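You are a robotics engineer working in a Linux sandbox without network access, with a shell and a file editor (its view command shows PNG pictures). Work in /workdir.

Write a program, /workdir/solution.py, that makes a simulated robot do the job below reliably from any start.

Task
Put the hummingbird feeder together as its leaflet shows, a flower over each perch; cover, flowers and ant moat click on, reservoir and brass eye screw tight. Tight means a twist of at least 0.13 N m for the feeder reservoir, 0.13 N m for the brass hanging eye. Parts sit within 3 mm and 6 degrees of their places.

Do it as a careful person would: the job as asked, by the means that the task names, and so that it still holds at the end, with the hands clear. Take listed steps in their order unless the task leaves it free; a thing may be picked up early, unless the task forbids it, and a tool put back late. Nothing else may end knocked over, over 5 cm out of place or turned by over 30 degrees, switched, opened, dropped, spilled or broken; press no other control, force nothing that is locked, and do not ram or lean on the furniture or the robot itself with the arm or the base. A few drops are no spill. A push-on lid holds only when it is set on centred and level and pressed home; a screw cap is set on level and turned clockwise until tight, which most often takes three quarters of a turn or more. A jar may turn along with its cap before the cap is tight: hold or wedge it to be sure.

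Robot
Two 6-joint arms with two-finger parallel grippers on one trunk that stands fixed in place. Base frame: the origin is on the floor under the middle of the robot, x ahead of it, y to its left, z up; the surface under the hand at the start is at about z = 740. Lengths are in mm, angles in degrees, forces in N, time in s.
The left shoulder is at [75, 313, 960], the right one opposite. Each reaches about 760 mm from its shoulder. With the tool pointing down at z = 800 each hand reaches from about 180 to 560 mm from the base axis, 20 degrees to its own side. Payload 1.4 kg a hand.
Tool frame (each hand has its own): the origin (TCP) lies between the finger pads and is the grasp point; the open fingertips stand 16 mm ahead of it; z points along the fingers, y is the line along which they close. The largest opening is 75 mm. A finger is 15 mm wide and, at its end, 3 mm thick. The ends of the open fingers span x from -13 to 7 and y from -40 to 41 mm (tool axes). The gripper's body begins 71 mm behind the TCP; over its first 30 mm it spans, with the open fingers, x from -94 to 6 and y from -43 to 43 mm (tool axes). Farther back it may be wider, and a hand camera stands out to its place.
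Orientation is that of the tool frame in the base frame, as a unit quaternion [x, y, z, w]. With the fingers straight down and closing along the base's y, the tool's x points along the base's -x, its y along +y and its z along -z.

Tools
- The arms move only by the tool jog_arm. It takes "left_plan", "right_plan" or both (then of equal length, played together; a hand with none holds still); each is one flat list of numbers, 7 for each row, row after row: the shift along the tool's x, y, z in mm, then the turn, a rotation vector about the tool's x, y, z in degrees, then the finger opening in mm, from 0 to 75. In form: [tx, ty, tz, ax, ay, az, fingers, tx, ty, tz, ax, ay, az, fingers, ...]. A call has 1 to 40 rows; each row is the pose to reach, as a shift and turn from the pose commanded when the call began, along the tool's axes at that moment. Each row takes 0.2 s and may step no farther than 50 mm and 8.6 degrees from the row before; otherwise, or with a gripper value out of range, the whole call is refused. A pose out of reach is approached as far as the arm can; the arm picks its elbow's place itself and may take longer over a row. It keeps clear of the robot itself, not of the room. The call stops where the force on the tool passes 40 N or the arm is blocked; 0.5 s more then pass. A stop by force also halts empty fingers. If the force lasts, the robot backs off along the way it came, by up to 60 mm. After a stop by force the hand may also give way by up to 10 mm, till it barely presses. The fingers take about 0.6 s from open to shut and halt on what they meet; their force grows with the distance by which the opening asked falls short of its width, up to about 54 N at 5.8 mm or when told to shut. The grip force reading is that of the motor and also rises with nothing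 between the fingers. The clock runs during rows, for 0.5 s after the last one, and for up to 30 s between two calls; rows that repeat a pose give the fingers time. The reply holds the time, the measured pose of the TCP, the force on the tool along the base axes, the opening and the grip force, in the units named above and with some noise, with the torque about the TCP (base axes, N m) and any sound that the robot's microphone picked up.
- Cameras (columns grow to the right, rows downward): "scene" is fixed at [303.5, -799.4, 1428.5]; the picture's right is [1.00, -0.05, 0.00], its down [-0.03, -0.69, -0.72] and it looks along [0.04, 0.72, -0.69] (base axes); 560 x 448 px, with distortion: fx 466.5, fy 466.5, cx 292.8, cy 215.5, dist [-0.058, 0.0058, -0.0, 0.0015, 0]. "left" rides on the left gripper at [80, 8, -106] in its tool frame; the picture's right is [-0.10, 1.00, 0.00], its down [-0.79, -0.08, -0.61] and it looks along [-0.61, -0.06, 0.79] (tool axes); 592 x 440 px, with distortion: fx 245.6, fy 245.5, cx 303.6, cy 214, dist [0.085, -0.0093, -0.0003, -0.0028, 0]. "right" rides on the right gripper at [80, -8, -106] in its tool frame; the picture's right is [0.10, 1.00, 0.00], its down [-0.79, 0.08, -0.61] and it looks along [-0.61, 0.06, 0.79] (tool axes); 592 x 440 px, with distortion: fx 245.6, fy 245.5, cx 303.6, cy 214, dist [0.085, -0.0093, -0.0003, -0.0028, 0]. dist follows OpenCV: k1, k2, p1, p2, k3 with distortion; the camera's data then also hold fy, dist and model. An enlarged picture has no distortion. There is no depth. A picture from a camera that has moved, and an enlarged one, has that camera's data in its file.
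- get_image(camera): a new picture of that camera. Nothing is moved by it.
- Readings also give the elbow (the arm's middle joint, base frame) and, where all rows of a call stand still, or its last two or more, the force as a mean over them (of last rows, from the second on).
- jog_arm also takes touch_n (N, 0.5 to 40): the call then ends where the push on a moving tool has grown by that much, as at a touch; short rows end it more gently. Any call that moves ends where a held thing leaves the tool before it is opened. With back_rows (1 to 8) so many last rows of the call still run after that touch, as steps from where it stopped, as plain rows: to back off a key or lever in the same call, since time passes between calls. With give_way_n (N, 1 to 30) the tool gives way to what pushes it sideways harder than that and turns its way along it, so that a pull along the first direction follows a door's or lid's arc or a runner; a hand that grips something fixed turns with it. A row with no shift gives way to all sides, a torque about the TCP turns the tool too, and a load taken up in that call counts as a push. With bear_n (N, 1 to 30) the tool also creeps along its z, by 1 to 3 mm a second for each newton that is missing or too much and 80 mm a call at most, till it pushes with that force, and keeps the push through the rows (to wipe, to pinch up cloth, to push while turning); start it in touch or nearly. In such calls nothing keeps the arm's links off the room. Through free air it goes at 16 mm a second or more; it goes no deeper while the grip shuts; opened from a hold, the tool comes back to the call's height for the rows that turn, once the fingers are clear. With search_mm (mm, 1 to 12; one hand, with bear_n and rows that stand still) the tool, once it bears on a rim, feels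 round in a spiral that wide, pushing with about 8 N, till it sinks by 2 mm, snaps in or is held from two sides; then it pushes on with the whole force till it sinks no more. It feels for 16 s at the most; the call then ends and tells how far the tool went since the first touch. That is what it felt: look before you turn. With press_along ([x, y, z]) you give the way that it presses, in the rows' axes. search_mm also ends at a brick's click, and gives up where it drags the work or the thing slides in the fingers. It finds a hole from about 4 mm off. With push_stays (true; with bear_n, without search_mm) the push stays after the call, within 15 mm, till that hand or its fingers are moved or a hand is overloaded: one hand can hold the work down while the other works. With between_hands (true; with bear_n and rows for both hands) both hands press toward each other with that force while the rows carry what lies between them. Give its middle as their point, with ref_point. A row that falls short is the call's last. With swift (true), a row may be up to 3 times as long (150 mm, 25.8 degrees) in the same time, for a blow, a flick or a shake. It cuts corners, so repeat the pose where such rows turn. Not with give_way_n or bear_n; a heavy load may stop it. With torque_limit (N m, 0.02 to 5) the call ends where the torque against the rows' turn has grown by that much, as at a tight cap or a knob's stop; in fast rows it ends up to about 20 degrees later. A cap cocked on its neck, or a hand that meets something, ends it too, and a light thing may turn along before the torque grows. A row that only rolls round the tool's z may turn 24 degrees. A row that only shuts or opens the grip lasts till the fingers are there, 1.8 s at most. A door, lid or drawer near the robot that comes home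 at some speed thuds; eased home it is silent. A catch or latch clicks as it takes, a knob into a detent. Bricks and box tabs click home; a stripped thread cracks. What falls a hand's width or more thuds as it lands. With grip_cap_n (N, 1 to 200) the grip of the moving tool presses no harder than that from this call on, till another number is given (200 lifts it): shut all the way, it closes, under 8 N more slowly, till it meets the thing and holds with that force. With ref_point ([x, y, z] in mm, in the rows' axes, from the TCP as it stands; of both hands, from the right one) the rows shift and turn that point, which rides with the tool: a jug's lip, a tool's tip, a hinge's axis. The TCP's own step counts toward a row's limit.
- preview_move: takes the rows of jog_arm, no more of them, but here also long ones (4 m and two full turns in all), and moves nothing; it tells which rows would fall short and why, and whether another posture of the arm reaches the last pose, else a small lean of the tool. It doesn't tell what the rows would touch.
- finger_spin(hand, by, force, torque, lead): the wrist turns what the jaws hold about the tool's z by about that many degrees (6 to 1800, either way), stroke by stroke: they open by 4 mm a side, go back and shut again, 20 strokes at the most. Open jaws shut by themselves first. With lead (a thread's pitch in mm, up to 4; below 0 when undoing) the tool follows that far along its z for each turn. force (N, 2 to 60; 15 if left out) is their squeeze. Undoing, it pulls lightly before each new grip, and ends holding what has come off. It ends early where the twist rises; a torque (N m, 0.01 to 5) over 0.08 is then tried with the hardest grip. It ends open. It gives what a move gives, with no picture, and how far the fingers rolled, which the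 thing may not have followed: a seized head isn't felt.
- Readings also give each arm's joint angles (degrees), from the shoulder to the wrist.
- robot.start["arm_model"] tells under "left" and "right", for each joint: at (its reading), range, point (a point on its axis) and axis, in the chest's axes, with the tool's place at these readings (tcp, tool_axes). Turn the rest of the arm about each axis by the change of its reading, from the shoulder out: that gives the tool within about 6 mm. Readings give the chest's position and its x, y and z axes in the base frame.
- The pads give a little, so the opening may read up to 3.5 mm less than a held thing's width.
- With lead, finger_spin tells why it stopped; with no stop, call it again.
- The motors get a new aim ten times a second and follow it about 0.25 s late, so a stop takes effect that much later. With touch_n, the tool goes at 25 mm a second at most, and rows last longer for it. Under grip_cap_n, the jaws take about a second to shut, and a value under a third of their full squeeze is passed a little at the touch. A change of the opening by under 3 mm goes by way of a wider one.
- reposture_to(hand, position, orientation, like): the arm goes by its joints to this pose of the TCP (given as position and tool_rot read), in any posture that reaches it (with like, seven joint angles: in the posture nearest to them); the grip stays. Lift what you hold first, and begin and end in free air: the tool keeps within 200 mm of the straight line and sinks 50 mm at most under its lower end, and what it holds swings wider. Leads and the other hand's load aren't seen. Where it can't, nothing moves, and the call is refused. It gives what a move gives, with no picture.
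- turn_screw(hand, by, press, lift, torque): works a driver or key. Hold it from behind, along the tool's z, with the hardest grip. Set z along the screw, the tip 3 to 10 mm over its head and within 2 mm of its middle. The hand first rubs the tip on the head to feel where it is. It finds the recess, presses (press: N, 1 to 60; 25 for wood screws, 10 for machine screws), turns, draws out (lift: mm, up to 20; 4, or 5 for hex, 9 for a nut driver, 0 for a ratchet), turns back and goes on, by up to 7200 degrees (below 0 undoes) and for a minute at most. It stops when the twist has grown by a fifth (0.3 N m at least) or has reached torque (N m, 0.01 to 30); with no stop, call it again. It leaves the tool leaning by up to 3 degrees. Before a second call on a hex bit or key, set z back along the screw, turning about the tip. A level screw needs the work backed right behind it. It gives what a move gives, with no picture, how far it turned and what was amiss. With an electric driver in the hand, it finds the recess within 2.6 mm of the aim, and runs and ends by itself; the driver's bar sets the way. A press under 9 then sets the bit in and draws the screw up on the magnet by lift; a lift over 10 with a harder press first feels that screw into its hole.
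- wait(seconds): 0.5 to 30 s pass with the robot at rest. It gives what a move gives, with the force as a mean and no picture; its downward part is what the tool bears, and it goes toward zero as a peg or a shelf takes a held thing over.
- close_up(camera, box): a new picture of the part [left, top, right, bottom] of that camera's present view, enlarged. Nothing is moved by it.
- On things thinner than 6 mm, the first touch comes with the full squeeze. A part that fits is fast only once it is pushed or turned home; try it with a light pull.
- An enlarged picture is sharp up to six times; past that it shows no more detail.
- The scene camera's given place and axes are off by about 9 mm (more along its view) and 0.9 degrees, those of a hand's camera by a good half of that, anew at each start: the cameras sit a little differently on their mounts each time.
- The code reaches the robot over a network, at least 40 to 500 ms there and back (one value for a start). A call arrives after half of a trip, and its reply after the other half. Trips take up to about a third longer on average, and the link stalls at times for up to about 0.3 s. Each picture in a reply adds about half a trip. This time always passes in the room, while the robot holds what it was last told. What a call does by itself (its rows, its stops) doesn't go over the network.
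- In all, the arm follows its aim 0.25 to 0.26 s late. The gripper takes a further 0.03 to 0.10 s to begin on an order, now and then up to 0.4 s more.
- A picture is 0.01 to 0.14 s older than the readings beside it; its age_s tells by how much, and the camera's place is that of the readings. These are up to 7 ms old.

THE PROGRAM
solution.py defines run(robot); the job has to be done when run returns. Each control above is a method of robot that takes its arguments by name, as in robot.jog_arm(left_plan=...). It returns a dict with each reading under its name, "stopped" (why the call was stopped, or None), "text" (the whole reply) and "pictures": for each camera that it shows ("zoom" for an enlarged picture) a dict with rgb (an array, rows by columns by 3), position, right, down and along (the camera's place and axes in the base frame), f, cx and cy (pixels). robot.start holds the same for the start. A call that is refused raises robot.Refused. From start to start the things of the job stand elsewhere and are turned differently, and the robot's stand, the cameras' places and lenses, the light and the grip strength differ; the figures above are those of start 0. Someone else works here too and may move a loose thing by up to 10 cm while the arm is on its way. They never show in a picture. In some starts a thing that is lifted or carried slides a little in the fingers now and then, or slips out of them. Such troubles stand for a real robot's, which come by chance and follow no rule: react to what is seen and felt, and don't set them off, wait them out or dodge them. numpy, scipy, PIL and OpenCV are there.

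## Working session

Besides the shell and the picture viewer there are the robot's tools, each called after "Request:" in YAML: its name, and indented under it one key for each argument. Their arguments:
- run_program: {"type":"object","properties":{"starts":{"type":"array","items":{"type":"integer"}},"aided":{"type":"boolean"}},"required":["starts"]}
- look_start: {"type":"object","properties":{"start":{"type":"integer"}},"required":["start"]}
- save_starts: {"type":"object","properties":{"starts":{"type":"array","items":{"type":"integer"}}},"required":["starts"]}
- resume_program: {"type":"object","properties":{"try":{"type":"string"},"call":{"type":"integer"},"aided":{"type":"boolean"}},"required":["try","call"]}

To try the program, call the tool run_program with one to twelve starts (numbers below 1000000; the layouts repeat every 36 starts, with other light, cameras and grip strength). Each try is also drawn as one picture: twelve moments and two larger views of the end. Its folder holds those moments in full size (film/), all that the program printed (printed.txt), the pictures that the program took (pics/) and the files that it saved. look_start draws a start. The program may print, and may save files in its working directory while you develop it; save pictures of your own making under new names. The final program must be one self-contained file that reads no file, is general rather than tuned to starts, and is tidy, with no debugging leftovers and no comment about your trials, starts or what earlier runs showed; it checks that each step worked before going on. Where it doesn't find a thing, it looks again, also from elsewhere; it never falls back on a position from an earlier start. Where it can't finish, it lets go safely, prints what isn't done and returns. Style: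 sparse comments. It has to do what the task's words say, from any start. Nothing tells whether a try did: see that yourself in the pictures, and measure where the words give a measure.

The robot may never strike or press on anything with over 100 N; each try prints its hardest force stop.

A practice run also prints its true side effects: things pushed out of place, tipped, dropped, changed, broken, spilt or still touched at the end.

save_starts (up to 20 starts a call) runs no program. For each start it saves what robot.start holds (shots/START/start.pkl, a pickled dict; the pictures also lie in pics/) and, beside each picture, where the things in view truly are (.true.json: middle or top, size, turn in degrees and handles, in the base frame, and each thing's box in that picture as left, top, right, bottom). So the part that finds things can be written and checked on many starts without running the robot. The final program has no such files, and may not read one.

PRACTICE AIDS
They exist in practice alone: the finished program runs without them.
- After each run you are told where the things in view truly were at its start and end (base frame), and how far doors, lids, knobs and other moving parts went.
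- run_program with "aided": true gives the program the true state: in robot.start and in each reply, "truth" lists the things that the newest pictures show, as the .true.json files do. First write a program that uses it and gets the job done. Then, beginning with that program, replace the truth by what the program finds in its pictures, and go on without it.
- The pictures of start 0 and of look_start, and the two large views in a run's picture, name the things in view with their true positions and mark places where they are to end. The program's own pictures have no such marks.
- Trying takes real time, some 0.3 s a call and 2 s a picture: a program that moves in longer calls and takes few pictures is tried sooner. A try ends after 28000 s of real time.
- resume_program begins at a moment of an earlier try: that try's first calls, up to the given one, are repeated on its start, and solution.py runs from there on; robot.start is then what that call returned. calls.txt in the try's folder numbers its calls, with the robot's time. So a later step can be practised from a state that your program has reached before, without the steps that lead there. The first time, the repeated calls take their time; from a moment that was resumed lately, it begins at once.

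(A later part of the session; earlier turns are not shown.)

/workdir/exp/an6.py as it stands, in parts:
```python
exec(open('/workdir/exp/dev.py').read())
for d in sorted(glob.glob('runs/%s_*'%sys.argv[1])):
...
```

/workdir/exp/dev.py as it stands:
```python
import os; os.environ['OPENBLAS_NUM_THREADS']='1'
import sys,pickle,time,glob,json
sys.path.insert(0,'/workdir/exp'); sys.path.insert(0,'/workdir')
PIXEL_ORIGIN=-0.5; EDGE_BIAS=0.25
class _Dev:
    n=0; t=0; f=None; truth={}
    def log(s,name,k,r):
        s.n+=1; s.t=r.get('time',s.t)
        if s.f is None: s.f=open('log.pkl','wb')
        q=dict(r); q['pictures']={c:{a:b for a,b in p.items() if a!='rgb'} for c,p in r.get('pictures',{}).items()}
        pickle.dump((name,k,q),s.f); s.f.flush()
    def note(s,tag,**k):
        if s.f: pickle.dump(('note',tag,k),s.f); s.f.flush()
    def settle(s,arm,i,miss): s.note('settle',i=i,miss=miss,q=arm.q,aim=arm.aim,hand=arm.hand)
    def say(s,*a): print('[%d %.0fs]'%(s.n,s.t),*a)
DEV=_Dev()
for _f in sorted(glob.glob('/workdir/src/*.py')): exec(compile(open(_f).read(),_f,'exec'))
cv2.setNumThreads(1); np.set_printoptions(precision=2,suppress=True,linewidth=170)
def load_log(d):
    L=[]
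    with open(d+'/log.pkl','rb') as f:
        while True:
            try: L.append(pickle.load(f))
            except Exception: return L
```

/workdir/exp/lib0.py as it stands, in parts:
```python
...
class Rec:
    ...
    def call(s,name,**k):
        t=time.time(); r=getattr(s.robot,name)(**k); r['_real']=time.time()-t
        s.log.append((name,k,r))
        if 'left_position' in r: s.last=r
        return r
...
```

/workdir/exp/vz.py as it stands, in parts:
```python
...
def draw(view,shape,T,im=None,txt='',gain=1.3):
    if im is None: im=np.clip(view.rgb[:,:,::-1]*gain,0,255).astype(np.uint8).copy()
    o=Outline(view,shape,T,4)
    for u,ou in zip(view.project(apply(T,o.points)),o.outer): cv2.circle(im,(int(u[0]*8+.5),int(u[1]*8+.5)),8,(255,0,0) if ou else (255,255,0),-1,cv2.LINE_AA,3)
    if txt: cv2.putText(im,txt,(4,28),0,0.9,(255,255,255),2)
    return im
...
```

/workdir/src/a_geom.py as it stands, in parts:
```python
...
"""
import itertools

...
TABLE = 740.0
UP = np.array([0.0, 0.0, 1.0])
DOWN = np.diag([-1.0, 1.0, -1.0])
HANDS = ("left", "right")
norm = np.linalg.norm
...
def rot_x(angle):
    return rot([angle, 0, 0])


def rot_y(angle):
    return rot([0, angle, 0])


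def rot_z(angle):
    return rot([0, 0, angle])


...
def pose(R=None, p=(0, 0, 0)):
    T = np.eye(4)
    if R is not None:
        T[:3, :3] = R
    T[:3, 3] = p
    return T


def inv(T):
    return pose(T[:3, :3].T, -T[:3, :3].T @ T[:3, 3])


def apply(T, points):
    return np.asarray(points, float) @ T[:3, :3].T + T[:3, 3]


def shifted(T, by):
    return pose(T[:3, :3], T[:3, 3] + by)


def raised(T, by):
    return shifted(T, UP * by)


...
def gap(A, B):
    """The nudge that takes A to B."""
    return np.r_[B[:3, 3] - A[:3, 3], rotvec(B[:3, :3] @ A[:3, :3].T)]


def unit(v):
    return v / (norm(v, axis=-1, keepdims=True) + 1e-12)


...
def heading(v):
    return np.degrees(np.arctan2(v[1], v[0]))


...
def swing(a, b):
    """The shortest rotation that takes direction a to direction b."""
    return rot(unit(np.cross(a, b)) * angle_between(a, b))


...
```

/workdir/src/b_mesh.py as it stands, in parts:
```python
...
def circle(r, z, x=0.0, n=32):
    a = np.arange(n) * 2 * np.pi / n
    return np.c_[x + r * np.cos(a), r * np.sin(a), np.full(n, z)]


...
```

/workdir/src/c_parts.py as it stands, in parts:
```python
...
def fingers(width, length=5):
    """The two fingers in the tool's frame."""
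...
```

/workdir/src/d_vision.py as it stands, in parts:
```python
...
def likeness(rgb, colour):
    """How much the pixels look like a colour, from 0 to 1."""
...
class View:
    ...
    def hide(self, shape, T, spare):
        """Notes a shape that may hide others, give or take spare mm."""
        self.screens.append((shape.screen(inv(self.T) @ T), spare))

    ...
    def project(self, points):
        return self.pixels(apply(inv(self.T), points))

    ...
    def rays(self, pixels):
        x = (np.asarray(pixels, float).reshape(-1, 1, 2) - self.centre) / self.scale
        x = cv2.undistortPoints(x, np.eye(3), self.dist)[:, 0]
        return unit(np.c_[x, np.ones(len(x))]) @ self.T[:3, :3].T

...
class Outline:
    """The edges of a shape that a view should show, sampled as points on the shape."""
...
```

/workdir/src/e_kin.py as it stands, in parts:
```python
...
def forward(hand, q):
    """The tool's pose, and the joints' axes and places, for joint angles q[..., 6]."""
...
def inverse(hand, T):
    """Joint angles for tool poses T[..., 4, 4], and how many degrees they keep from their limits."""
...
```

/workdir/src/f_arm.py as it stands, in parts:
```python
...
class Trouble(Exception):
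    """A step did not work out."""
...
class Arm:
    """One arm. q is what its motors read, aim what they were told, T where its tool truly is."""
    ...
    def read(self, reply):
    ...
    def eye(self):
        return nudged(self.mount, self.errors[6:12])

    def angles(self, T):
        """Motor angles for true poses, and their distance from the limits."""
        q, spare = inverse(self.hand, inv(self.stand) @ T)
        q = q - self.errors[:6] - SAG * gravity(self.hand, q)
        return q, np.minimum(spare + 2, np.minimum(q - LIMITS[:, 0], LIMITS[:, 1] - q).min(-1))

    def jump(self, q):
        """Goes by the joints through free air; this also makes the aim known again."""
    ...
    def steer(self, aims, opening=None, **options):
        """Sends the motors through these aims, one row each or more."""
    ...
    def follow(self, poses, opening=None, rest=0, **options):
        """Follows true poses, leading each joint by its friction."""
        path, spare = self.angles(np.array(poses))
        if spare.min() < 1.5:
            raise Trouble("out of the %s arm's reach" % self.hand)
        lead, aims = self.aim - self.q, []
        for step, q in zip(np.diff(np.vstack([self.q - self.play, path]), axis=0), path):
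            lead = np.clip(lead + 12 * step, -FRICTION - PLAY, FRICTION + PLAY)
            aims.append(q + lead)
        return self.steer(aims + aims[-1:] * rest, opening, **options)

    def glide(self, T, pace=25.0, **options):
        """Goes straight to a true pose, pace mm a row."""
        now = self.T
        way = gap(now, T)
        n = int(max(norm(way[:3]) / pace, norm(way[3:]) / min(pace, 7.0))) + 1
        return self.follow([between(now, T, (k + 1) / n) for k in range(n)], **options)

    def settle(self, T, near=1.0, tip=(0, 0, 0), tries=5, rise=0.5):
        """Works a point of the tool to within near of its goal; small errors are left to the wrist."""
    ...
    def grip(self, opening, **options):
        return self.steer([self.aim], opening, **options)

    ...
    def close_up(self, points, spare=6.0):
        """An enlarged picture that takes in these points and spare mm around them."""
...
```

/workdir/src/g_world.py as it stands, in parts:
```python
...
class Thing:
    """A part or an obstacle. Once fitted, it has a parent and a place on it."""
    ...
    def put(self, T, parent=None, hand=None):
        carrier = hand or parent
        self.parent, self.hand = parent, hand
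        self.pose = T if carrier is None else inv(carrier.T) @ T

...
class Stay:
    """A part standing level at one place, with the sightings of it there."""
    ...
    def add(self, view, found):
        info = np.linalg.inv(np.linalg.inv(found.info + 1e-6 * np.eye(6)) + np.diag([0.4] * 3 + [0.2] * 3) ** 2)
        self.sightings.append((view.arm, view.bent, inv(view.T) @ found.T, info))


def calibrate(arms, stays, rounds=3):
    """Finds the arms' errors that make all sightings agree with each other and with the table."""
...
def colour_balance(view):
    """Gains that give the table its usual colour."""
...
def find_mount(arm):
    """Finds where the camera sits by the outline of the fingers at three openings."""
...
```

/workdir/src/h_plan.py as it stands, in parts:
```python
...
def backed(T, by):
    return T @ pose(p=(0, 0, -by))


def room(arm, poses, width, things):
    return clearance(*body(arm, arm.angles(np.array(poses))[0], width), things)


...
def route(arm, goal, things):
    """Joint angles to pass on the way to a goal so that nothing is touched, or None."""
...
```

```bash
cd /workdir; cat >> src/g_world.py <<'EOF'
# How each part may lie: its tilt, and for a part in a hole of the drying board the height of its origin.
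RESTS = {
    "base": [np.eye(3)],
    "cover": [np.eye(3)],
    "perch": [rot_y(23), rot_y(-8) @ rot_x(180), rot_y(-90), 14.0]
             + [rot_x(side * tilt) @ rot_z(-side * 13) for side in (-1, 1) for tilt in (77, 90)],
    "flower": [np.eye(3), rot_x(180), rot_y(58), rot_y(58) @ rot_z(30), 6.5],
    "gasket": [np.eye(3)],
    "reservoir": [np.eye(3), rot_y(90)],
    "moat": [np.eye(3), rot_y(62), rot_y(80), rot_y(162)],
    "eye": [np.eye(3), rot_x(104), rot_x(-104)],
}


@functools.lru_cache(None)
def resting_poses(kind):
    """Poses in which a part may lie, with its middle over the origin."""
    shape, poses = SHAPES[kind], []
    for rest in RESTS[kind]:
        R, z = (np.eye(3), rest) if np.isscalar(rest) else (rest, -(shape.shell @ rest[2]).min())
        period = SYMMETRY[kind] if abs(R[2, 2]) > 0.999 else 360
        for yaw in np.arange(0, max(period, 1), 15 if kind in ("perch", "base", "cover") else 20):
            turned = rot_z(yaw) @ R
            poses.append(pose(turned, np.r_[-(turned @ shape.middle)[:2], TABLE + z]))
    return np.array(poses)


@functools.lru_cache(None)
def surface_points(kind, n=5000):
    """Points spread evenly over a part's surface."""
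    A, B, C = SHAPES[kind].V[SHAPES[kind].F].transpose(1, 0, 2)
    area = np.cumsum(norm(np.cross(B - A, C - A), axis=1))
    k = np.searchsorted(area, (np.arange(n) + 0.5) / n * area[-1])
    u, v = np.sqrt(np.arange(n) * 0.754878 % 1)[:, None], (np.arange(n) * 0.569840 % 1)[:, None]
    return (A[k] * (1 - u) + B[k] * u * (1 - v) + C[k] * u * v).astype(np.float32)


def match_blob(view, blob, kind, cells=40):
    """Resting poses of a part, by how well their silhouettes cover a blob, as (overlap, pose)."""
    shape, poses, camera = SHAPES[kind], resting_poses(kind), view.T[:3, 3]
    pixels = np.argwhere(blob)[:, ::-1]
    ray = unit(view.rays(pixels[::len(pixels) // 200 + 1]).mean(0))
    middles = poses[:, :3, :3] @ shape.middle + poses[:, :3, 3]
    if ray[2] > -0.15:
        return []
    far = (np.median(middles[:, 2]) - camera[2]) / ray[2]
    R, cell = swing(UP, ray), 2.5 * shape.radius / cells
    grid = (np.stack(np.mgrid[:cells, :cells], -1) - (cells - 1) / 2) * cell
    at = view.project(camera + far * ray + grid.reshape(-1, 2) @ R.T[:2]).astype(np.float32).reshape(cells, cells, 2)
    seen = cv2.remap(blob.astype(np.float32), at[..., 0], at[..., 1], cv2.INTER_LINEAR) > 0.5
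    beyond = max(len(pixels) * (far * (ray @ view.T[:3, 2]) ** 1.5 / view.f / cell) ** 2 - 1.2 * seen.sum(), 0)
    points, matches = surface_points(kind) - np.float32(shape.middle), []
    for T, middle in zip(poses, middles):
        P = points @ np.float32(T[:3, :3].T @ R)
        flat, shift = P[:, :2] * (0.975 * far / cell / (far + P[:, 2:])), np.zeros(2)
        for _ in range(2):
            drawn = np.zeros((cells, cells), bool)
            drawn[tuple(np.clip(flat + np.float32(shift + cells / 2), 0, cells - 1).astype(int).T)] = True
            shift = shift - grid[drawn].mean(0) / cell
        through = far * ray + R[:, :2] @ shift * cell
        at_level = camera + through * (middle[2] - camera[2]) / through[2]
        matches.append(((drawn & seen).sum() / ((drawn | seen).sum() + beyond), shifted(T, at_level - middle)))
    return sorted(matches, key=lambda match: -match[0])


def blobs(view, colour, least=12):
    """Masks of the patches of one colour."""
    mask = (likeness(view.rgb, colour) > 0.5).astype(np.uint8)
    count, labels, stats, _ = cv2.connectedComponentsWithStats(mask)
    return [labels == k for k in range(1, count) if stats[k, cv2.CC_STAT_AREA] >= least]


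EOF
sed -i 's/^import itertools/import functools\nimport itertools/' src/a_geom.py
cat > src/i_job.py <<'EOF'
# ---------------------------------------------------------------- the job

class Cell:
    """The robot and what it knows of the things on the table."""

    def __init__(self, robot):
        self.robot = robot
        self.arms = [Arm(self.call, hand, robot.start) for hand in HANDS]
        self.things, self.stays = [], []

    def call(self, name, **arguments):
        try:
            reply = getattr(self.robot, name)(**arguments)
        except self.robot.Refused as refusal:
            raise Trouble("%s was refused: %s" % (name, refusal))
        DEV.log(name, arguments, reply)  # dev
        if "left_position" in reply:
            for arm in self.arms:
                arm.read(reply)
        return reply

    def travel(self, arm, T):
        goal, spare = arm.angles(T)
        if spare < 1.5:
            raise Trouble("out of the %s arm's reach" % arm.hand)
        for q in route(arm, goal, self.things):
            arm.jump(q)

    def park(self, arm):
        self.travel(arm, pose(DOWN, (280, 480 * arm.side, 990)))

    def screen(self, view, *shown):
        """Notes all other parts nearby as hiding things in a view."""
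        for thing in self.things:
            if thing not in shown and thing.kind in SHAPES and norm(thing.middle - shown[0].middle) < 170:
                view.hide(thing.shape, thing.T, 1.5)
        return view

    def sight(self, arm, thing, reach=5.0, slack=(8, 8, 4, 2, 2, 8)):
        """Looks closely at a loose part and fits it where it is believed to be."""
        view = self.screen(arm.close_up(apply(thing.T, thing.shape.shell), 8 + reach), thing)
        found = fit([view], thing.shape, thing.T, reach, slack)
        DEV.fit(view, thing.shape, thing.T, found, thing.kind)  # dev
        return view, found

    def note(self, view, thing, found):
        """Takes a fit as a part's place and, if it stands level, learns the arm's errors from it."""
        seen = inv(view.T) @ found.T
        if found.score > 0.7 and thing.kind in ("base", "cover", "moat", "gasket") and found.T[2, 2] > 0.98:
            if thing.stay is None:
                thing.stay = Stay(found.T)
                self.stays.append(thing.stay)
            thing.stay.add(view, found)
            calibrate(self.arms, self.stays)
        thing.put(view.arm.camera(view.bent) @ seen)

    def identify(self, arm, thing, spare=25):
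        """Finds anew how a loose part lies, near where it is believed to be."""
        view = self.screen(arm.close_up(apply(thing.T, thing.shape.shell), spare), thing)
        patches = blobs(view, thing.shape.colour, 150)
        matches = sorted((m for blob in patches for m in match_blob(view, blob, thing.kind)[:4]),
                         key=lambda m: norm(m[1][:2, 3] - thing.T[:2, 3]) / 300 - m[0])[:4]
        fits = [fit([view], thing.shape, T, 4, (8, 8, 5, 4, 4, 8)) for overlap, T in matches]
        found = max(fits, key=lambda found: found.score, default=Fit(thing.T))
        DEV.say("identify", [round(m[0], 2) for m in matches], [round(f.score, 2) for f in fits])  # dev
        DEV.fit(view, thing.shape, thing.T, found, thing.kind)  # dev
        return view, found

    def check_hold(self, arm, reach=3.0, slack=(3, 1, 3, 2, 8, 2)):
        """Finds how the load sits in the fingers."""
        thing = arm.load
        view = arm.close_up(apply(thing.T, thing.shape.shell), 10)
        view.T = arm.eye
        found = fit([view], thing.shape, thing.pose, reach, slack)
        DEV.fit(view, thing.shape, thing.pose, found, "held " + thing.kind)  # dev
        if found.score > 0.45:
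            thing.pose = found.T
        return found

    def take(self, arm, thing, grasp, opening):
        arm.opening = opening
        self.travel(arm, backed(thing.T @ grasp.T, 55))
        arm.steer([arm.aim] * 3, opening)
        view, found = self.sight(arm, thing)
        self.note(view, thing, found)
        at = thing.T @ grasp.T
        arm.glide(backed(at, 12), rest=1)
        arm.settle(backed(at, 12), 2.0, tries=2)
        arm.glide(at, 8)
        arm.settle(at, 1.2, tries=3, rise=1.0)
        DEV.say("at grasp", gap(arm.T, at))  # dev
        arm.grip(0)
        DEV.say("gripped", arm.width)  # dev
        thing.put(thing.T, hand=arm)
        thing.stay, arm.load = None, thing
        arm.glide(raised(arm.T, 45), 15, rest=1)
        return self.check_hold(arm)

    def release(self, arm, opening):
        thing = arm.load
        thing.put(thing.T)
        arm.load = None
        arm.grip(opening)

    def press(self, arm, force, rows=8, **options):
        along = (-arm.T[2, :3]).tolist()
        before = arm.T
        reply = arm.steer([arm.aim] * rows, bear_n=force, press_along=along, **options)
        DEV.say("press", force, options, gap(before, arm.T), arm.force, DEV.text(reply))  # dev
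        return reply


EOF
python3 - <<'EOF'
s=open('/workdir/src/f_arm.py').read()
s=s.replace('''    def angles(self, T):''','''    def camera(self, bent):
        return self.stand @ forward(self.hand, bent + self.errors[:6])[0] @ self.eye

    def angles(self, T):''')
open('/workdir/src/f_arm.py','w').write(s)
s=open('/workdir/exp/dev.py').read()
s=s.replace("    def say(s","""    def text(s,r): return ' | '.join(l for l in r['text'].split('\\n') if not l.startswith(('left_','right_','chest','time','right joints','left joints')))
    def fit(s,view,shape,T0,found,tag,quiet=False):
        if not quiet: s.say('fit',tag,'score %.2f shown %.2f'%(found.score,found.shown),gap(T0,found.T))
        os.makedirs('dbg',exist_ok=True); cv2.imwrite('dbg/%03d_%s.jpg'%(view.call,tag.replace(' ','_')),draw(view,shape,found.T,txt='%d %s %.2f'%(view.call,tag,found.score)))
    def save(s,cell,name='state'):
        r=cell.robot; cell.robot=None; cs=[a.call for a in cell.arms]
        for a in cell.arms: a.call=None
        pickle.dump((s.n,cell),open('%s_%d.pkl'%(name,s.n),'wb')); cell.robot=r
        for a,c in zip(cell.arms,cs): a.call=c
    def load(s,robot,f):
        s.n,cell=pickle.load(open('/workdir/runs/'+f,'rb')); cell.robot=robot
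        for a in cell.arms: a.call=cell.call
        return cell
    def say(s""")
s=s.replace("def load_log","""def draw(view,shape,T,im=None,txt='',gain=1.25):
    if im is None: im=np.clip(view.rgb[:,:,::-1]*gain,0,255).astype(np.uint8).copy()
    o=Outline(view,shape,T,5)
    for u,ou in zip(view.project(apply(T,o.points)),o.outer): cv2.circle(im,(int(u[0]*8+.5),int(u[1]*8+.5)),11,(255,0,0) if ou else (255,255,0),-1,cv2.LINE_AA,3)
    if txt: cv2.putText(im,txt,(4,28),0,0.9,(255,255,255),2)
    return im
NAMES={'feeder base':'base','feeder cover':'cover','perch':'perch','feeder flower':'flower','rubber gasket':'gasket','ant moat':'moat','brass hanging eye':'eye','feeder reservoir':'reservoir','drying board':'board','bottle stand':'stand','feeder leaflet':'leaflet'}
def thing_of(t):
    k=NAMES[t['name']]; c=np.array(t['centre']); R=rot_z(t['yaw'])
    if k=='leaflet': R=rot_z(t['yaw']+90); return Thing(k,pose(R,np.r_[c[:2]-96*R[:2,0],TABLE]))
    if k not in SHAPES: return Thing(k,pose(R,np.r_[c[:2],TABLE]))
    if k=='perch': R=R@rot_y(23)
    return Thing(k,pose(R,c-R@SHAPES[k].middle))
def load_log""")
open('/workdir/exp/dev.py','w').write(s)
EOF
cat > exp/devmod.py <<'EOF'
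exec(open('/workdir/exp/dev.py').read())
EOF
cat > solution.py <<'EOF'
import sys; sys.path.insert(0,'/workdir/exp')
from devmod import *
def run(robot):
    c=Cell(robot); L,R=c.arms; seen={}; views=[]
    for a in c.arms:
        a.balance=colour_balance(a.lens); a.jump(a.angles(pose(DOWN,[280,480*a.side,990]))[0])
    for a in c.arms:
        for i,(x,y) in enumerate([(250,450),(430,430),(420,140),(250,140)]):
            a.jump(a.angles(pose(DOWN,[x,y*a.side,990]))[0]); a.steer([a.aim]*3)
            if i==2: find_mount(a)
            r=c.call('get_image',camera=a.hand)
            for t in r['truth']: seen[t['name'],tuple(t['centre'])]=t
        c.park(a)
    c.things=[thing_of(t) for t in seen.values()]
    print([t.kind for t in c.things]); DEV.save(c)
    base=[t for t in c.things if t.kind=='base'][0]
    for a in c.arms:
        for i,(yaw,lean,z) in enumerate([(0,0,900),(70,15,850),(-70,-20,850),(0,-30,830)]):
            az=heading(base.T[:3,3]-a.shoulder); Rt=rot_z(az)@rot_y(-12)@rot_z(yaw)@DOWN@rot_y(lean); T=pose(Rt,base.T[:3,3]+UP*14)@pose(p=(-30,0,740-z))
            if a.angles(T)[1]<4: print('skip'); continue
            c.travel(a,T); a.steer([a.aim]*5); v,f=c.identify(a,base) if i==0 and base.stay is None else c.sight(a,base,10,(15,15,10,5,5,5)); c.note(v,base,f); print(a.errors)
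        c.park(a)
    DEV.save(c)
EOF
python3 -c "import solution"
```

```text
(no output)
```

Request:
run_program:
  starts: [16,18]
  aided: true

```text
start 16: the program crashed; ended at 5 s after 6 calls; force stops 0; side effects: none; picture: runs/009_start16/film.png
truly, at the start (base frame, mm): feeder base middle [362.0, 79.0, 754.0], turned 97.0 degrees; perch middle [529.0, 115.0, 747.0], turned 142.0 degrees; perch middle [247.0, -322.0, 747.0], turned -159.0 degrees; perch middle [560.0, -436.0, 747.0], turned -37.0 degrees; perch middle [344.0, -81.0, 747.0], turned -113.0 degrees; rubber gasket middle [273.0, 432.0, 743.0], turned 176.0 degrees; feeder cover middle [323.0, 260.0, 756.0], turned 79.0 degrees; feeder flower middle [556.0, -189.0, 750.0], turned -103.0 degrees; feeder flower middle [293.0, -41.0, 750.0], turned -83.0 degrees; feeder flower middle [275.0, -141.0, 750.0], turned -54.0 degrees; feeder flower middle [310.0, -425.0, 750.0], turned -51.0 degrees; feeder reservoir middle [488.0, 355.0, 802.0], turned -74.0 degrees; ant moat middle [439.0, 434.0, 761.0], turned 172.0 degrees; brass hanging eye middle [219.0, 141.0, 761.0], turned 171.0 degrees; drying board middle [395.0, -235.0, 749.0], turned -90.0 degrees; bottle stand middle [485.0, 250.0, 748.0], turned -90.0 degrees
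truly, at the end (base frame, mm): feeder base middle [362.0, 79.0, 754.0], turned 97.0 degrees; perch middle [529.0, 115.0, 747.0], turned 142.0 degrees; perch middle [247.0, -322.0, 747.0], turned -159.0 degrees; perch middle [560.0, -436.0, 747.0], turned -37.0 degrees; perch middle [344.0, -81.0, 747.0], turned -113.0 degrees; rubber gasket middle [273.0, 432.0, 743.0], turned 176.0 degrees; feeder cover middle [323.0, 260.0, 756.0], turned 79.0 degrees; feeder flower middle [556.0, -189.0, 750.0], turned -103.0 degrees; feeder flower middle [293.0, -41.0, 750.0], turned -83.0 degrees; feeder flower middle [275.0, -141.0, 750.0], turned -54.0 degrees; feeder flower middle [310.0, -425.0, 750.0], turned -51.0 degrees; feeder reservoir middle [488.0, 355.0, 802.0], turned -74.0 degrees; ant moat middle [439.0, 434.0, 761.0], turned 172.0 degrees; brass hanging eye middle [219.0, 141.0, 761.0], turned 171.0 degrees; drying board middle [395.0, -235.0, 749.0], turned -90.0 degrees
Traceback (most recent call last):
  File "/workdir/src/i_job.py", line 13, in call
    reply = getattr(self.robot, name)(**arguments)
Refused: it found no way there; nothing moved

During handling of the above exception, another exception occurred:

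Traceback (most recent call last):
  File "solution.py", line 9, in run
    a.jump(a.angles(pose(DOWN,[x,y*a.side,990]))[0]); a.steer([a.aim]*3)
    ~~~~~~^^^^^^^^^^^^^^^^^^^^^^^^^^^^^^^^^^^^^^^^^^
  File "/workdir/src/f_arm.py", line 83, in jump
    self.call("reposture_to", hand=self.hand, position=T[:3, 3].tolist(), like=np.insert(aim, 2, 0).tolist(),
    ~~~~~~~~~^^^^^^^^^^^^^^^^^^^^^^^^^^^^^^^^^^^^^^^^^^^^^^^^^^^^^^^^^^^^^^^^^^^^^^^^^^^^^^^^^^^^^^^^^^^^^^^^
  File "/workdir/src/i_job.py", line 15, in call
    raise Trouble("%s was refused: %s" % (name, refusal))
devmod.Trouble: reposture_to was refused: it found no way there; nothing moved

start 18: the program crashed; ended at 6 s after 6 calls; force stops 0; side effects: none; picture: runs/009_start18/film.png
truly, at the start (base frame, mm): feeder base middle [392.0, 95.0, 754.0], turned -87.0 degrees; perch middle [510.0, -114.0, 747.0], turned 163.0 degrees; perch middle [232.0, -163.0, 747.0], turned 57.0 degrees; perch middle [268.0, 7.0, 747.0], turned 55.0 degrees; perch middle [450.0, -394.0, 747.0], turned -159.0 degrees; rubber gasket middle [198.0, 101.0, 743.0], turned -37.0 degrees; feeder cover middle [248.0, 348.0, 756.0], turned -144.0 degrees; feeder flower middle [555.0, 36.0, 750.0], turned 62.0 degrees; feeder flower middle [528.0, -354.0, 750.0], turned -103.0 degrees; feeder flower middle [525.0, -50.0, 750.0], turned -69.0 degrees; feeder flower middle [189.0, -256.0, 750.0], turned -8.0 degrees; feeder reservoir middle [420.0, 397.0, 802.0], turned 148.0 degrees; ant moat middle [337.0, 544.0, 761.0], turned -102.0 degrees; brass hanging eye middle [508.0, 419.0, 761.0], turned 109.0 degrees; drying board middle [345.0, -185.0, 749.0], turned -90.0 degrees; bottle stand middle [435.0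, 300.0, 748.0], turned -90.0 degrees
truly, at the end (base frame, mm): feeder base middle [392.0, 95.0, 754.0], turned -87.0 degrees; perch middle [510.0, -114.0, 747.0], turned 163.0 degrees; perch middle [232.0, -163.0, 747.0], turned 57.0 degrees; perch middle [268.0, 7.0, 747.0], turned 55.0 degrees; perch middle [450.0, -394.0, 747.0], turned -159.0 degrees; rubber gasket middle [198.0, 101.0, 743.0], turned -37.0 degrees; feeder cover middle [248.0, 348.0, 756.0], turned -144.0 degrees; feeder flower middle [555.0, 36.0, 750.0], turned 62.0 degrees; feeder flower middle [528.0, -354.0, 750.0], turned -103.0 degrees; feeder flower middle [525.0, -50.0, 750.0], turned -69.0 degrees; feeder flower middle [189.0, -256.0, 750.0], turned -8.0 degrees; feeder reservoir middle [420.0, 397.0, 802.0], turned 148.0 degrees; ant moat middle [337.0, 544.0, 761.0], turned -102.0 degrees; brass hanging eye middle [508.0, 419.0, 761.0], turned 109.0 degrees; bottle stand middle [435.0, 300.0, 748.0], turned -90.0 degrees; drying board middle [345.0, -185.0, 749.0], turned -90.0 degrees
Traceback (most recent call last):
  File "/workdir/src/i_job.py", line 13, in call
    reply = getattr(self.robot, name)(**arguments)
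Refused: it found no way there; nothing moved

During handling of the above exception, another exception occurred:

Traceback (most recent call last):
  File "solution.py", line 9, in run
    a.jump(a.angles(pose(DOWN,[x,y*a.side,990]))[0]); a.steer([a.aim]*3)
    ~~~~~~^^^^^^^^^^^^^^^^^^^^^^^^^^^^^^^^^^^^^^^^^^
  File "/workdir/src/f_arm.py", line 83, in jump
    self.call("reposture_to", hand=self.hand, position=T[:3, 3].tolist(), like=np.insert(aim, 2, 0).tolist(),
    ~~~~~~~~~^^^^^^^^^^^^^^^^^^^^^^^^^^^^^^^^^^^^^^^^^^^^^^^^^^^^^^^^^^^^^^^^^^^^^^^^^^^^^^^^^^^^^^^^^^^^^^^^
  File "/workdir/src/i_job.py", line 15, in call
    raise Trouble("%s was refused: %s" % (name, refusal))
devmod.Trouble: reposture_to was refused: it found no way there; nothing moved
```

```bash
cd /workdir; python3 - <<'EOF'
exec(open('/workdir/exp/dev.py').read())
for p in [(250,450,990),(430,430,990),(420,140,990),(250,140,990),(410,410,980),(410,190,980)]: print(p,inverse('left',pose(DOWN,p)))
L=load_log('runs/009_start16'); print([(n,k.get('position'),r['left_position']) for n,k,r in L])
for z in(750,800,850,900,950,1000):
    print(z,[max(r for r in range(200,760,2) if inverse('left',pose(rot_y(-l)@DOWN,(60+r,300,z)))[1]>4) for l in(-15,0,10,20,30,40,50)])
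EOF
```

```text
(250, 450, 990) (array([-32.66,   1.26, 101.06,  77.68,  90.  , -32.66]), np.float64(10.315176230861937))
(430, 430, 990) (array([-17.43,  40.51,  47.24,  92.25,  90.  , -17.43]), np.float64(-4.249504508885963))
(420, 140, 990) (array([21.61, 40.73, 46.86, 92.41, 90.  , 21.61]), np.float64(-4.410827678597869))
(250, 140, 990) (array([34.36,  2.46, 99.82, 77.73, 90.  , 34.36]), np.float64(10.274470483689583))
(410, 410, 980) (array([-15.6 ,  31.88,  63.65,  84.47,  90.  , -15.6 ]), np.float64(3.527617299560063))
(410, 190, 980) (array([15.6 , 31.88, 63.65, 84.47, 90.  , 15.6 ]), np.float64(3.527617299560063))Traceback (most recent call last):
  File "<stdin>", line 3, in <module>
KeyError: 'left_position'
```

```bash
cd /workdir; python3 - <<'EOF'
exec(open('/workdir/exp/dev.py').read())
print('lean',(-15,0,10,20,30,40,50))
for z in(750,800,850,900,925,950,1000):
    f=lambda l:[r for r in range(60,760,2) if inverse('left',pose(rot_y(-l)@DOWN,(60+r,300,z)))[1]>4] or [0]
    print(z,[(min(f(l)),max(f(l))) for l in(-15,0,10,20,30,40,50)])
EOF
```

```text
lean (-15, 0, 10, 20, 30, 40, 50)
750 [(60, 426), (74, 486), (116, 528), (160, 570), (204, 612), (244, 650), (276, 686)]
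800 [(60, 412), (60, 480), (78, 522), (124, 564), (178, 608), (230, 648), (276, 686)]
850 [(60, 386), (60, 470), (60, 510), (60, 554), (76, 598), (120, 640), (244, 680)]
900 [(60, 346), (60, 444), (60, 494), (60, 538), (60, 584), (98, 628), (146, 670)]
925 [(60, 314), (60, 426), (60, 484), (60, 528), (60, 574), (82, 620), (134, 662)]
950 [(62, 268), (60, 402), (60, 470), (60, 516), (60, 562), (74, 610), (116, 654)]
1000 [(0, 0), (132, 320), (96, 422), (78, 486), (66, 536), (74, 584), (100, 632)]
```

```bash
cd /workdir; cat >> exp/dev.py <<'EOF'
def guarded(f):
    def run(robot):
        try: f(robot)
        except Exception as e:
            import traceback; DEV.say('CRASH',repr(e),' < '.join('%s:%d'%(x.name,x.lineno) for x in traceback.extract_tb(e.__traceback__)[::-1][:7]))
        DEV.say('cpu',time.process_time())
    return run
EOF
cat > solution.py <<'EOF'
import sys; sys.path.insert(0,'/workdir/exp')
from devmod import *
@guarded
def run(robot):
    c=Cell(robot); L,R=c.arms; seen={}; views=[]
    for a in c.arms:
        a.balance=colour_balance(a.lens); a.jump(a.angles(pose(DOWN,[260,440*a.side,980]))[0])
    for a in c.arms:
        for i,(x,y,l) in enumerate([(260,440,0),(500,420,20),(490,170,20),(400,300,5),(260,150,0)]):
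            if i: a.jump(a.angles(pose(rot_y(-l)@DOWN,[x,y*a.side,980]))[0])
            a.steer([a.aim]*2)
            if i==3: find_mount(a)
            r=c.call('get_image',camera=a.hand); DEV.note('survey',hand=a.hand,bent=a.bent,call=DEV.n,q=a.q,play=a.play)
            for t in r['truth']: seen[t['name'],tuple(t['centre'])]=t
        c.park(a)
    c.things=[thing_of(t) for t in seen.values()]
    print(len(c.things)); DEV.save(c)
    base=[t for t in c.things if t.kind=='base'][0]
    for a in c.arms:
        for i,(yaw,lean,z) in enumerate([(0,0,900),(70,15,850),(-70,-20,850),(0,-30,830)]):
            az=heading(base.T[:3,3]-a.shoulder); Rt=rot_z(az)@rot_y(-15)@rot_z(yaw)@DOWN@rot_y(lean); T=pose(Rt,base.T[:3,3]+UP*14)@pose(p=(-30,0,740-z))
            if a.angles(T)[1]<5 or room(a,[T],75,c.things)<15: continue
            c.travel(a,T); a.steer([a.aim]*5); v,f=c.identify(a,base) if base.stay is None else c.sight(a,base,12,(15,15,10,5,5,5)); c.note(v,base,f)
        print(a.errors); c.park(a)
    DEV.save(c)
EOF
python3 -c "import solution"
```

```text
(no output)
```

Request:
run_program:
  starts: [16]
  aided: true

```text
start 16: the program ran to its end; ended at 67 s after 70 calls; force stops 0; side effects: none; picture: runs/010_start16/film.png
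truly, at the start (base frame, mm): feeder base middle [362.0, 79.0, 754.0], turned 97.0 degrees; perch middle [529.0, 115.0, 747.0], turned 142.0 degrees; perch middle [247.0, -322.0, 747.0], turned -159.0 degrees; perch middle [560.0, -436.0, 747.0], turned -37.0 degrees; perch middle [344.0, -81.0, 747.0], turned -113.0 degrees; rubber gasket middle [273.0, 432.0, 743.0], turned 176.0 degrees; feeder cover middle [323.0, 260.0, 756.0], turned 79.0 degrees; feeder flower middle [556.0, -189.0, 750.0], turned -103.0 degrees; feeder flower middle [293.0, -41.0, 750.0], turned -83.0 degrees; feeder flower middle [275.0, -141.0, 750.0], turned -54.0 degrees; feeder flower middle [310.0, -425.0, 750.0], turned -51.0 degrees; feeder reservoir middle [488.0, 355.0, 802.0], turned -74.0 degrees; ant moat middle [439.0, 434.0, 761.0], turned 172.0 degrees; brass hanging eye middle [219.0, 141.0, 761.0], turned 171.0 degrees; drying board middle [395.0, -235.0, 749.0], turned -90.0 degrees; bottle stand middle [485.0, 250.0, 748.0], turned -90.0 degrees
truly, at the end (base frame, mm): feeder base middle [362.0, 79.0, 754.0], turned 97.0 degrees; perch middle [529.0, 115.0, 747.0], turned 142.0 degrees; perch middle [247.0, -322.0, 747.0], turned -159.0 degrees; perch middle [560.0, -436.0, 747.0], turned -37.0 degrees; perch middle [344.0, -81.0, 747.0], turned -113.0 degrees; rubber gasket middle [273.0, 432.0, 743.0], turned 176.0 degrees; feeder cover middle [323.0, 260.0, 756.0], turned 79.0 degrees; feeder flower middle [556.0, -189.0, 750.0], turned -103.0 degrees; feeder flower middle [293.0, -41.0, 750.0], turned -83.0 degrees; feeder flower middle [275.0, -141.0, 750.0], turned -54.0 degrees; feeder flower middle [310.0, -425.0, 750.0], turned -51.0 degrees; feeder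 reservoir middle [488.0, 355.0, 802.0], turned -74.0 degrees; ant moat middle [439.0, 434.0, 761.0], turned 172.0 degrees; brass hanging eye middle [219.0, 141.0, 761.0], turned 171.0 degrees; drying board middle [395.0, -235.0, 749.0], turned -90.0 degrees; bottle stand middle [485.0, 250.0, 748.0], turned -90.0 degrees
[18 14s] mount left [ 3.16 -0.53  2.18  0.02 -0.2   0.48] 0.74
[39 30s] mount right [-0.2  -1.02 11.08 -0.34 -0.13 -0.1 ] 0.75
17
[47 38s] identify [np.float64(0.83), np.float64(0.8), np.float64(0.74), np.float64(0.74)] [np.float64(0.98), np.float64(0.75), np.float64(0.7), np.float64(0.65)]
[47 38s] fit base score 0.98 shown 0.86 [ -0.35   3.68  -1.42   0.04   0.86 -86.32]
[50 42s] fit base score 0.96 shown 0.79 [ 0.92 -2.89 -2.44  0.56  0.84 -1.04]
[53 45s] fit base score 0.95 shown 0.89 [-3.02 -1.8   1.45 -0.41  0.35  0.22]
[56 49s] fit base score 0.85 shown 0.97 [-1.46 -0.41  0.2   0.02  0.57 -0.04]
[-0.   -0.04 -0.46 -0.64 -1.27 -3.29  0.38 -0.02  0.05  0.32  0.13  0.04  0.   -0.    0.05  0.53 -0.13  0.  ]
[60 54s] fit base score 0.97 shown 0.89 [ 5.1  -3.46 -1.33 -2.05 -0.61  4.76]
[63 58s] fit base score 0.97 shown 0.82 [0.59 3.36 1.49 0.05 0.25 0.37]
[66 61s] fit base score 0.90 shown 0.91 [-0.13  0.85  0.52  0.48  0.2  -0.01]
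[69 65s] fit base score 0.94 shown 0.99 [-1.63 -0.54 -1.06 -0.17 -0.08 -0.03]
[-0.24  0.13 -0.3  -1.19 -0.62  4.59 -0.09  0.17  0.46 -0.16 -0.09 -0.02 -1.9  -3.47  0.6  -0.33 -0.44 -0.01]
[70 67s] cpu 7.895954687
```

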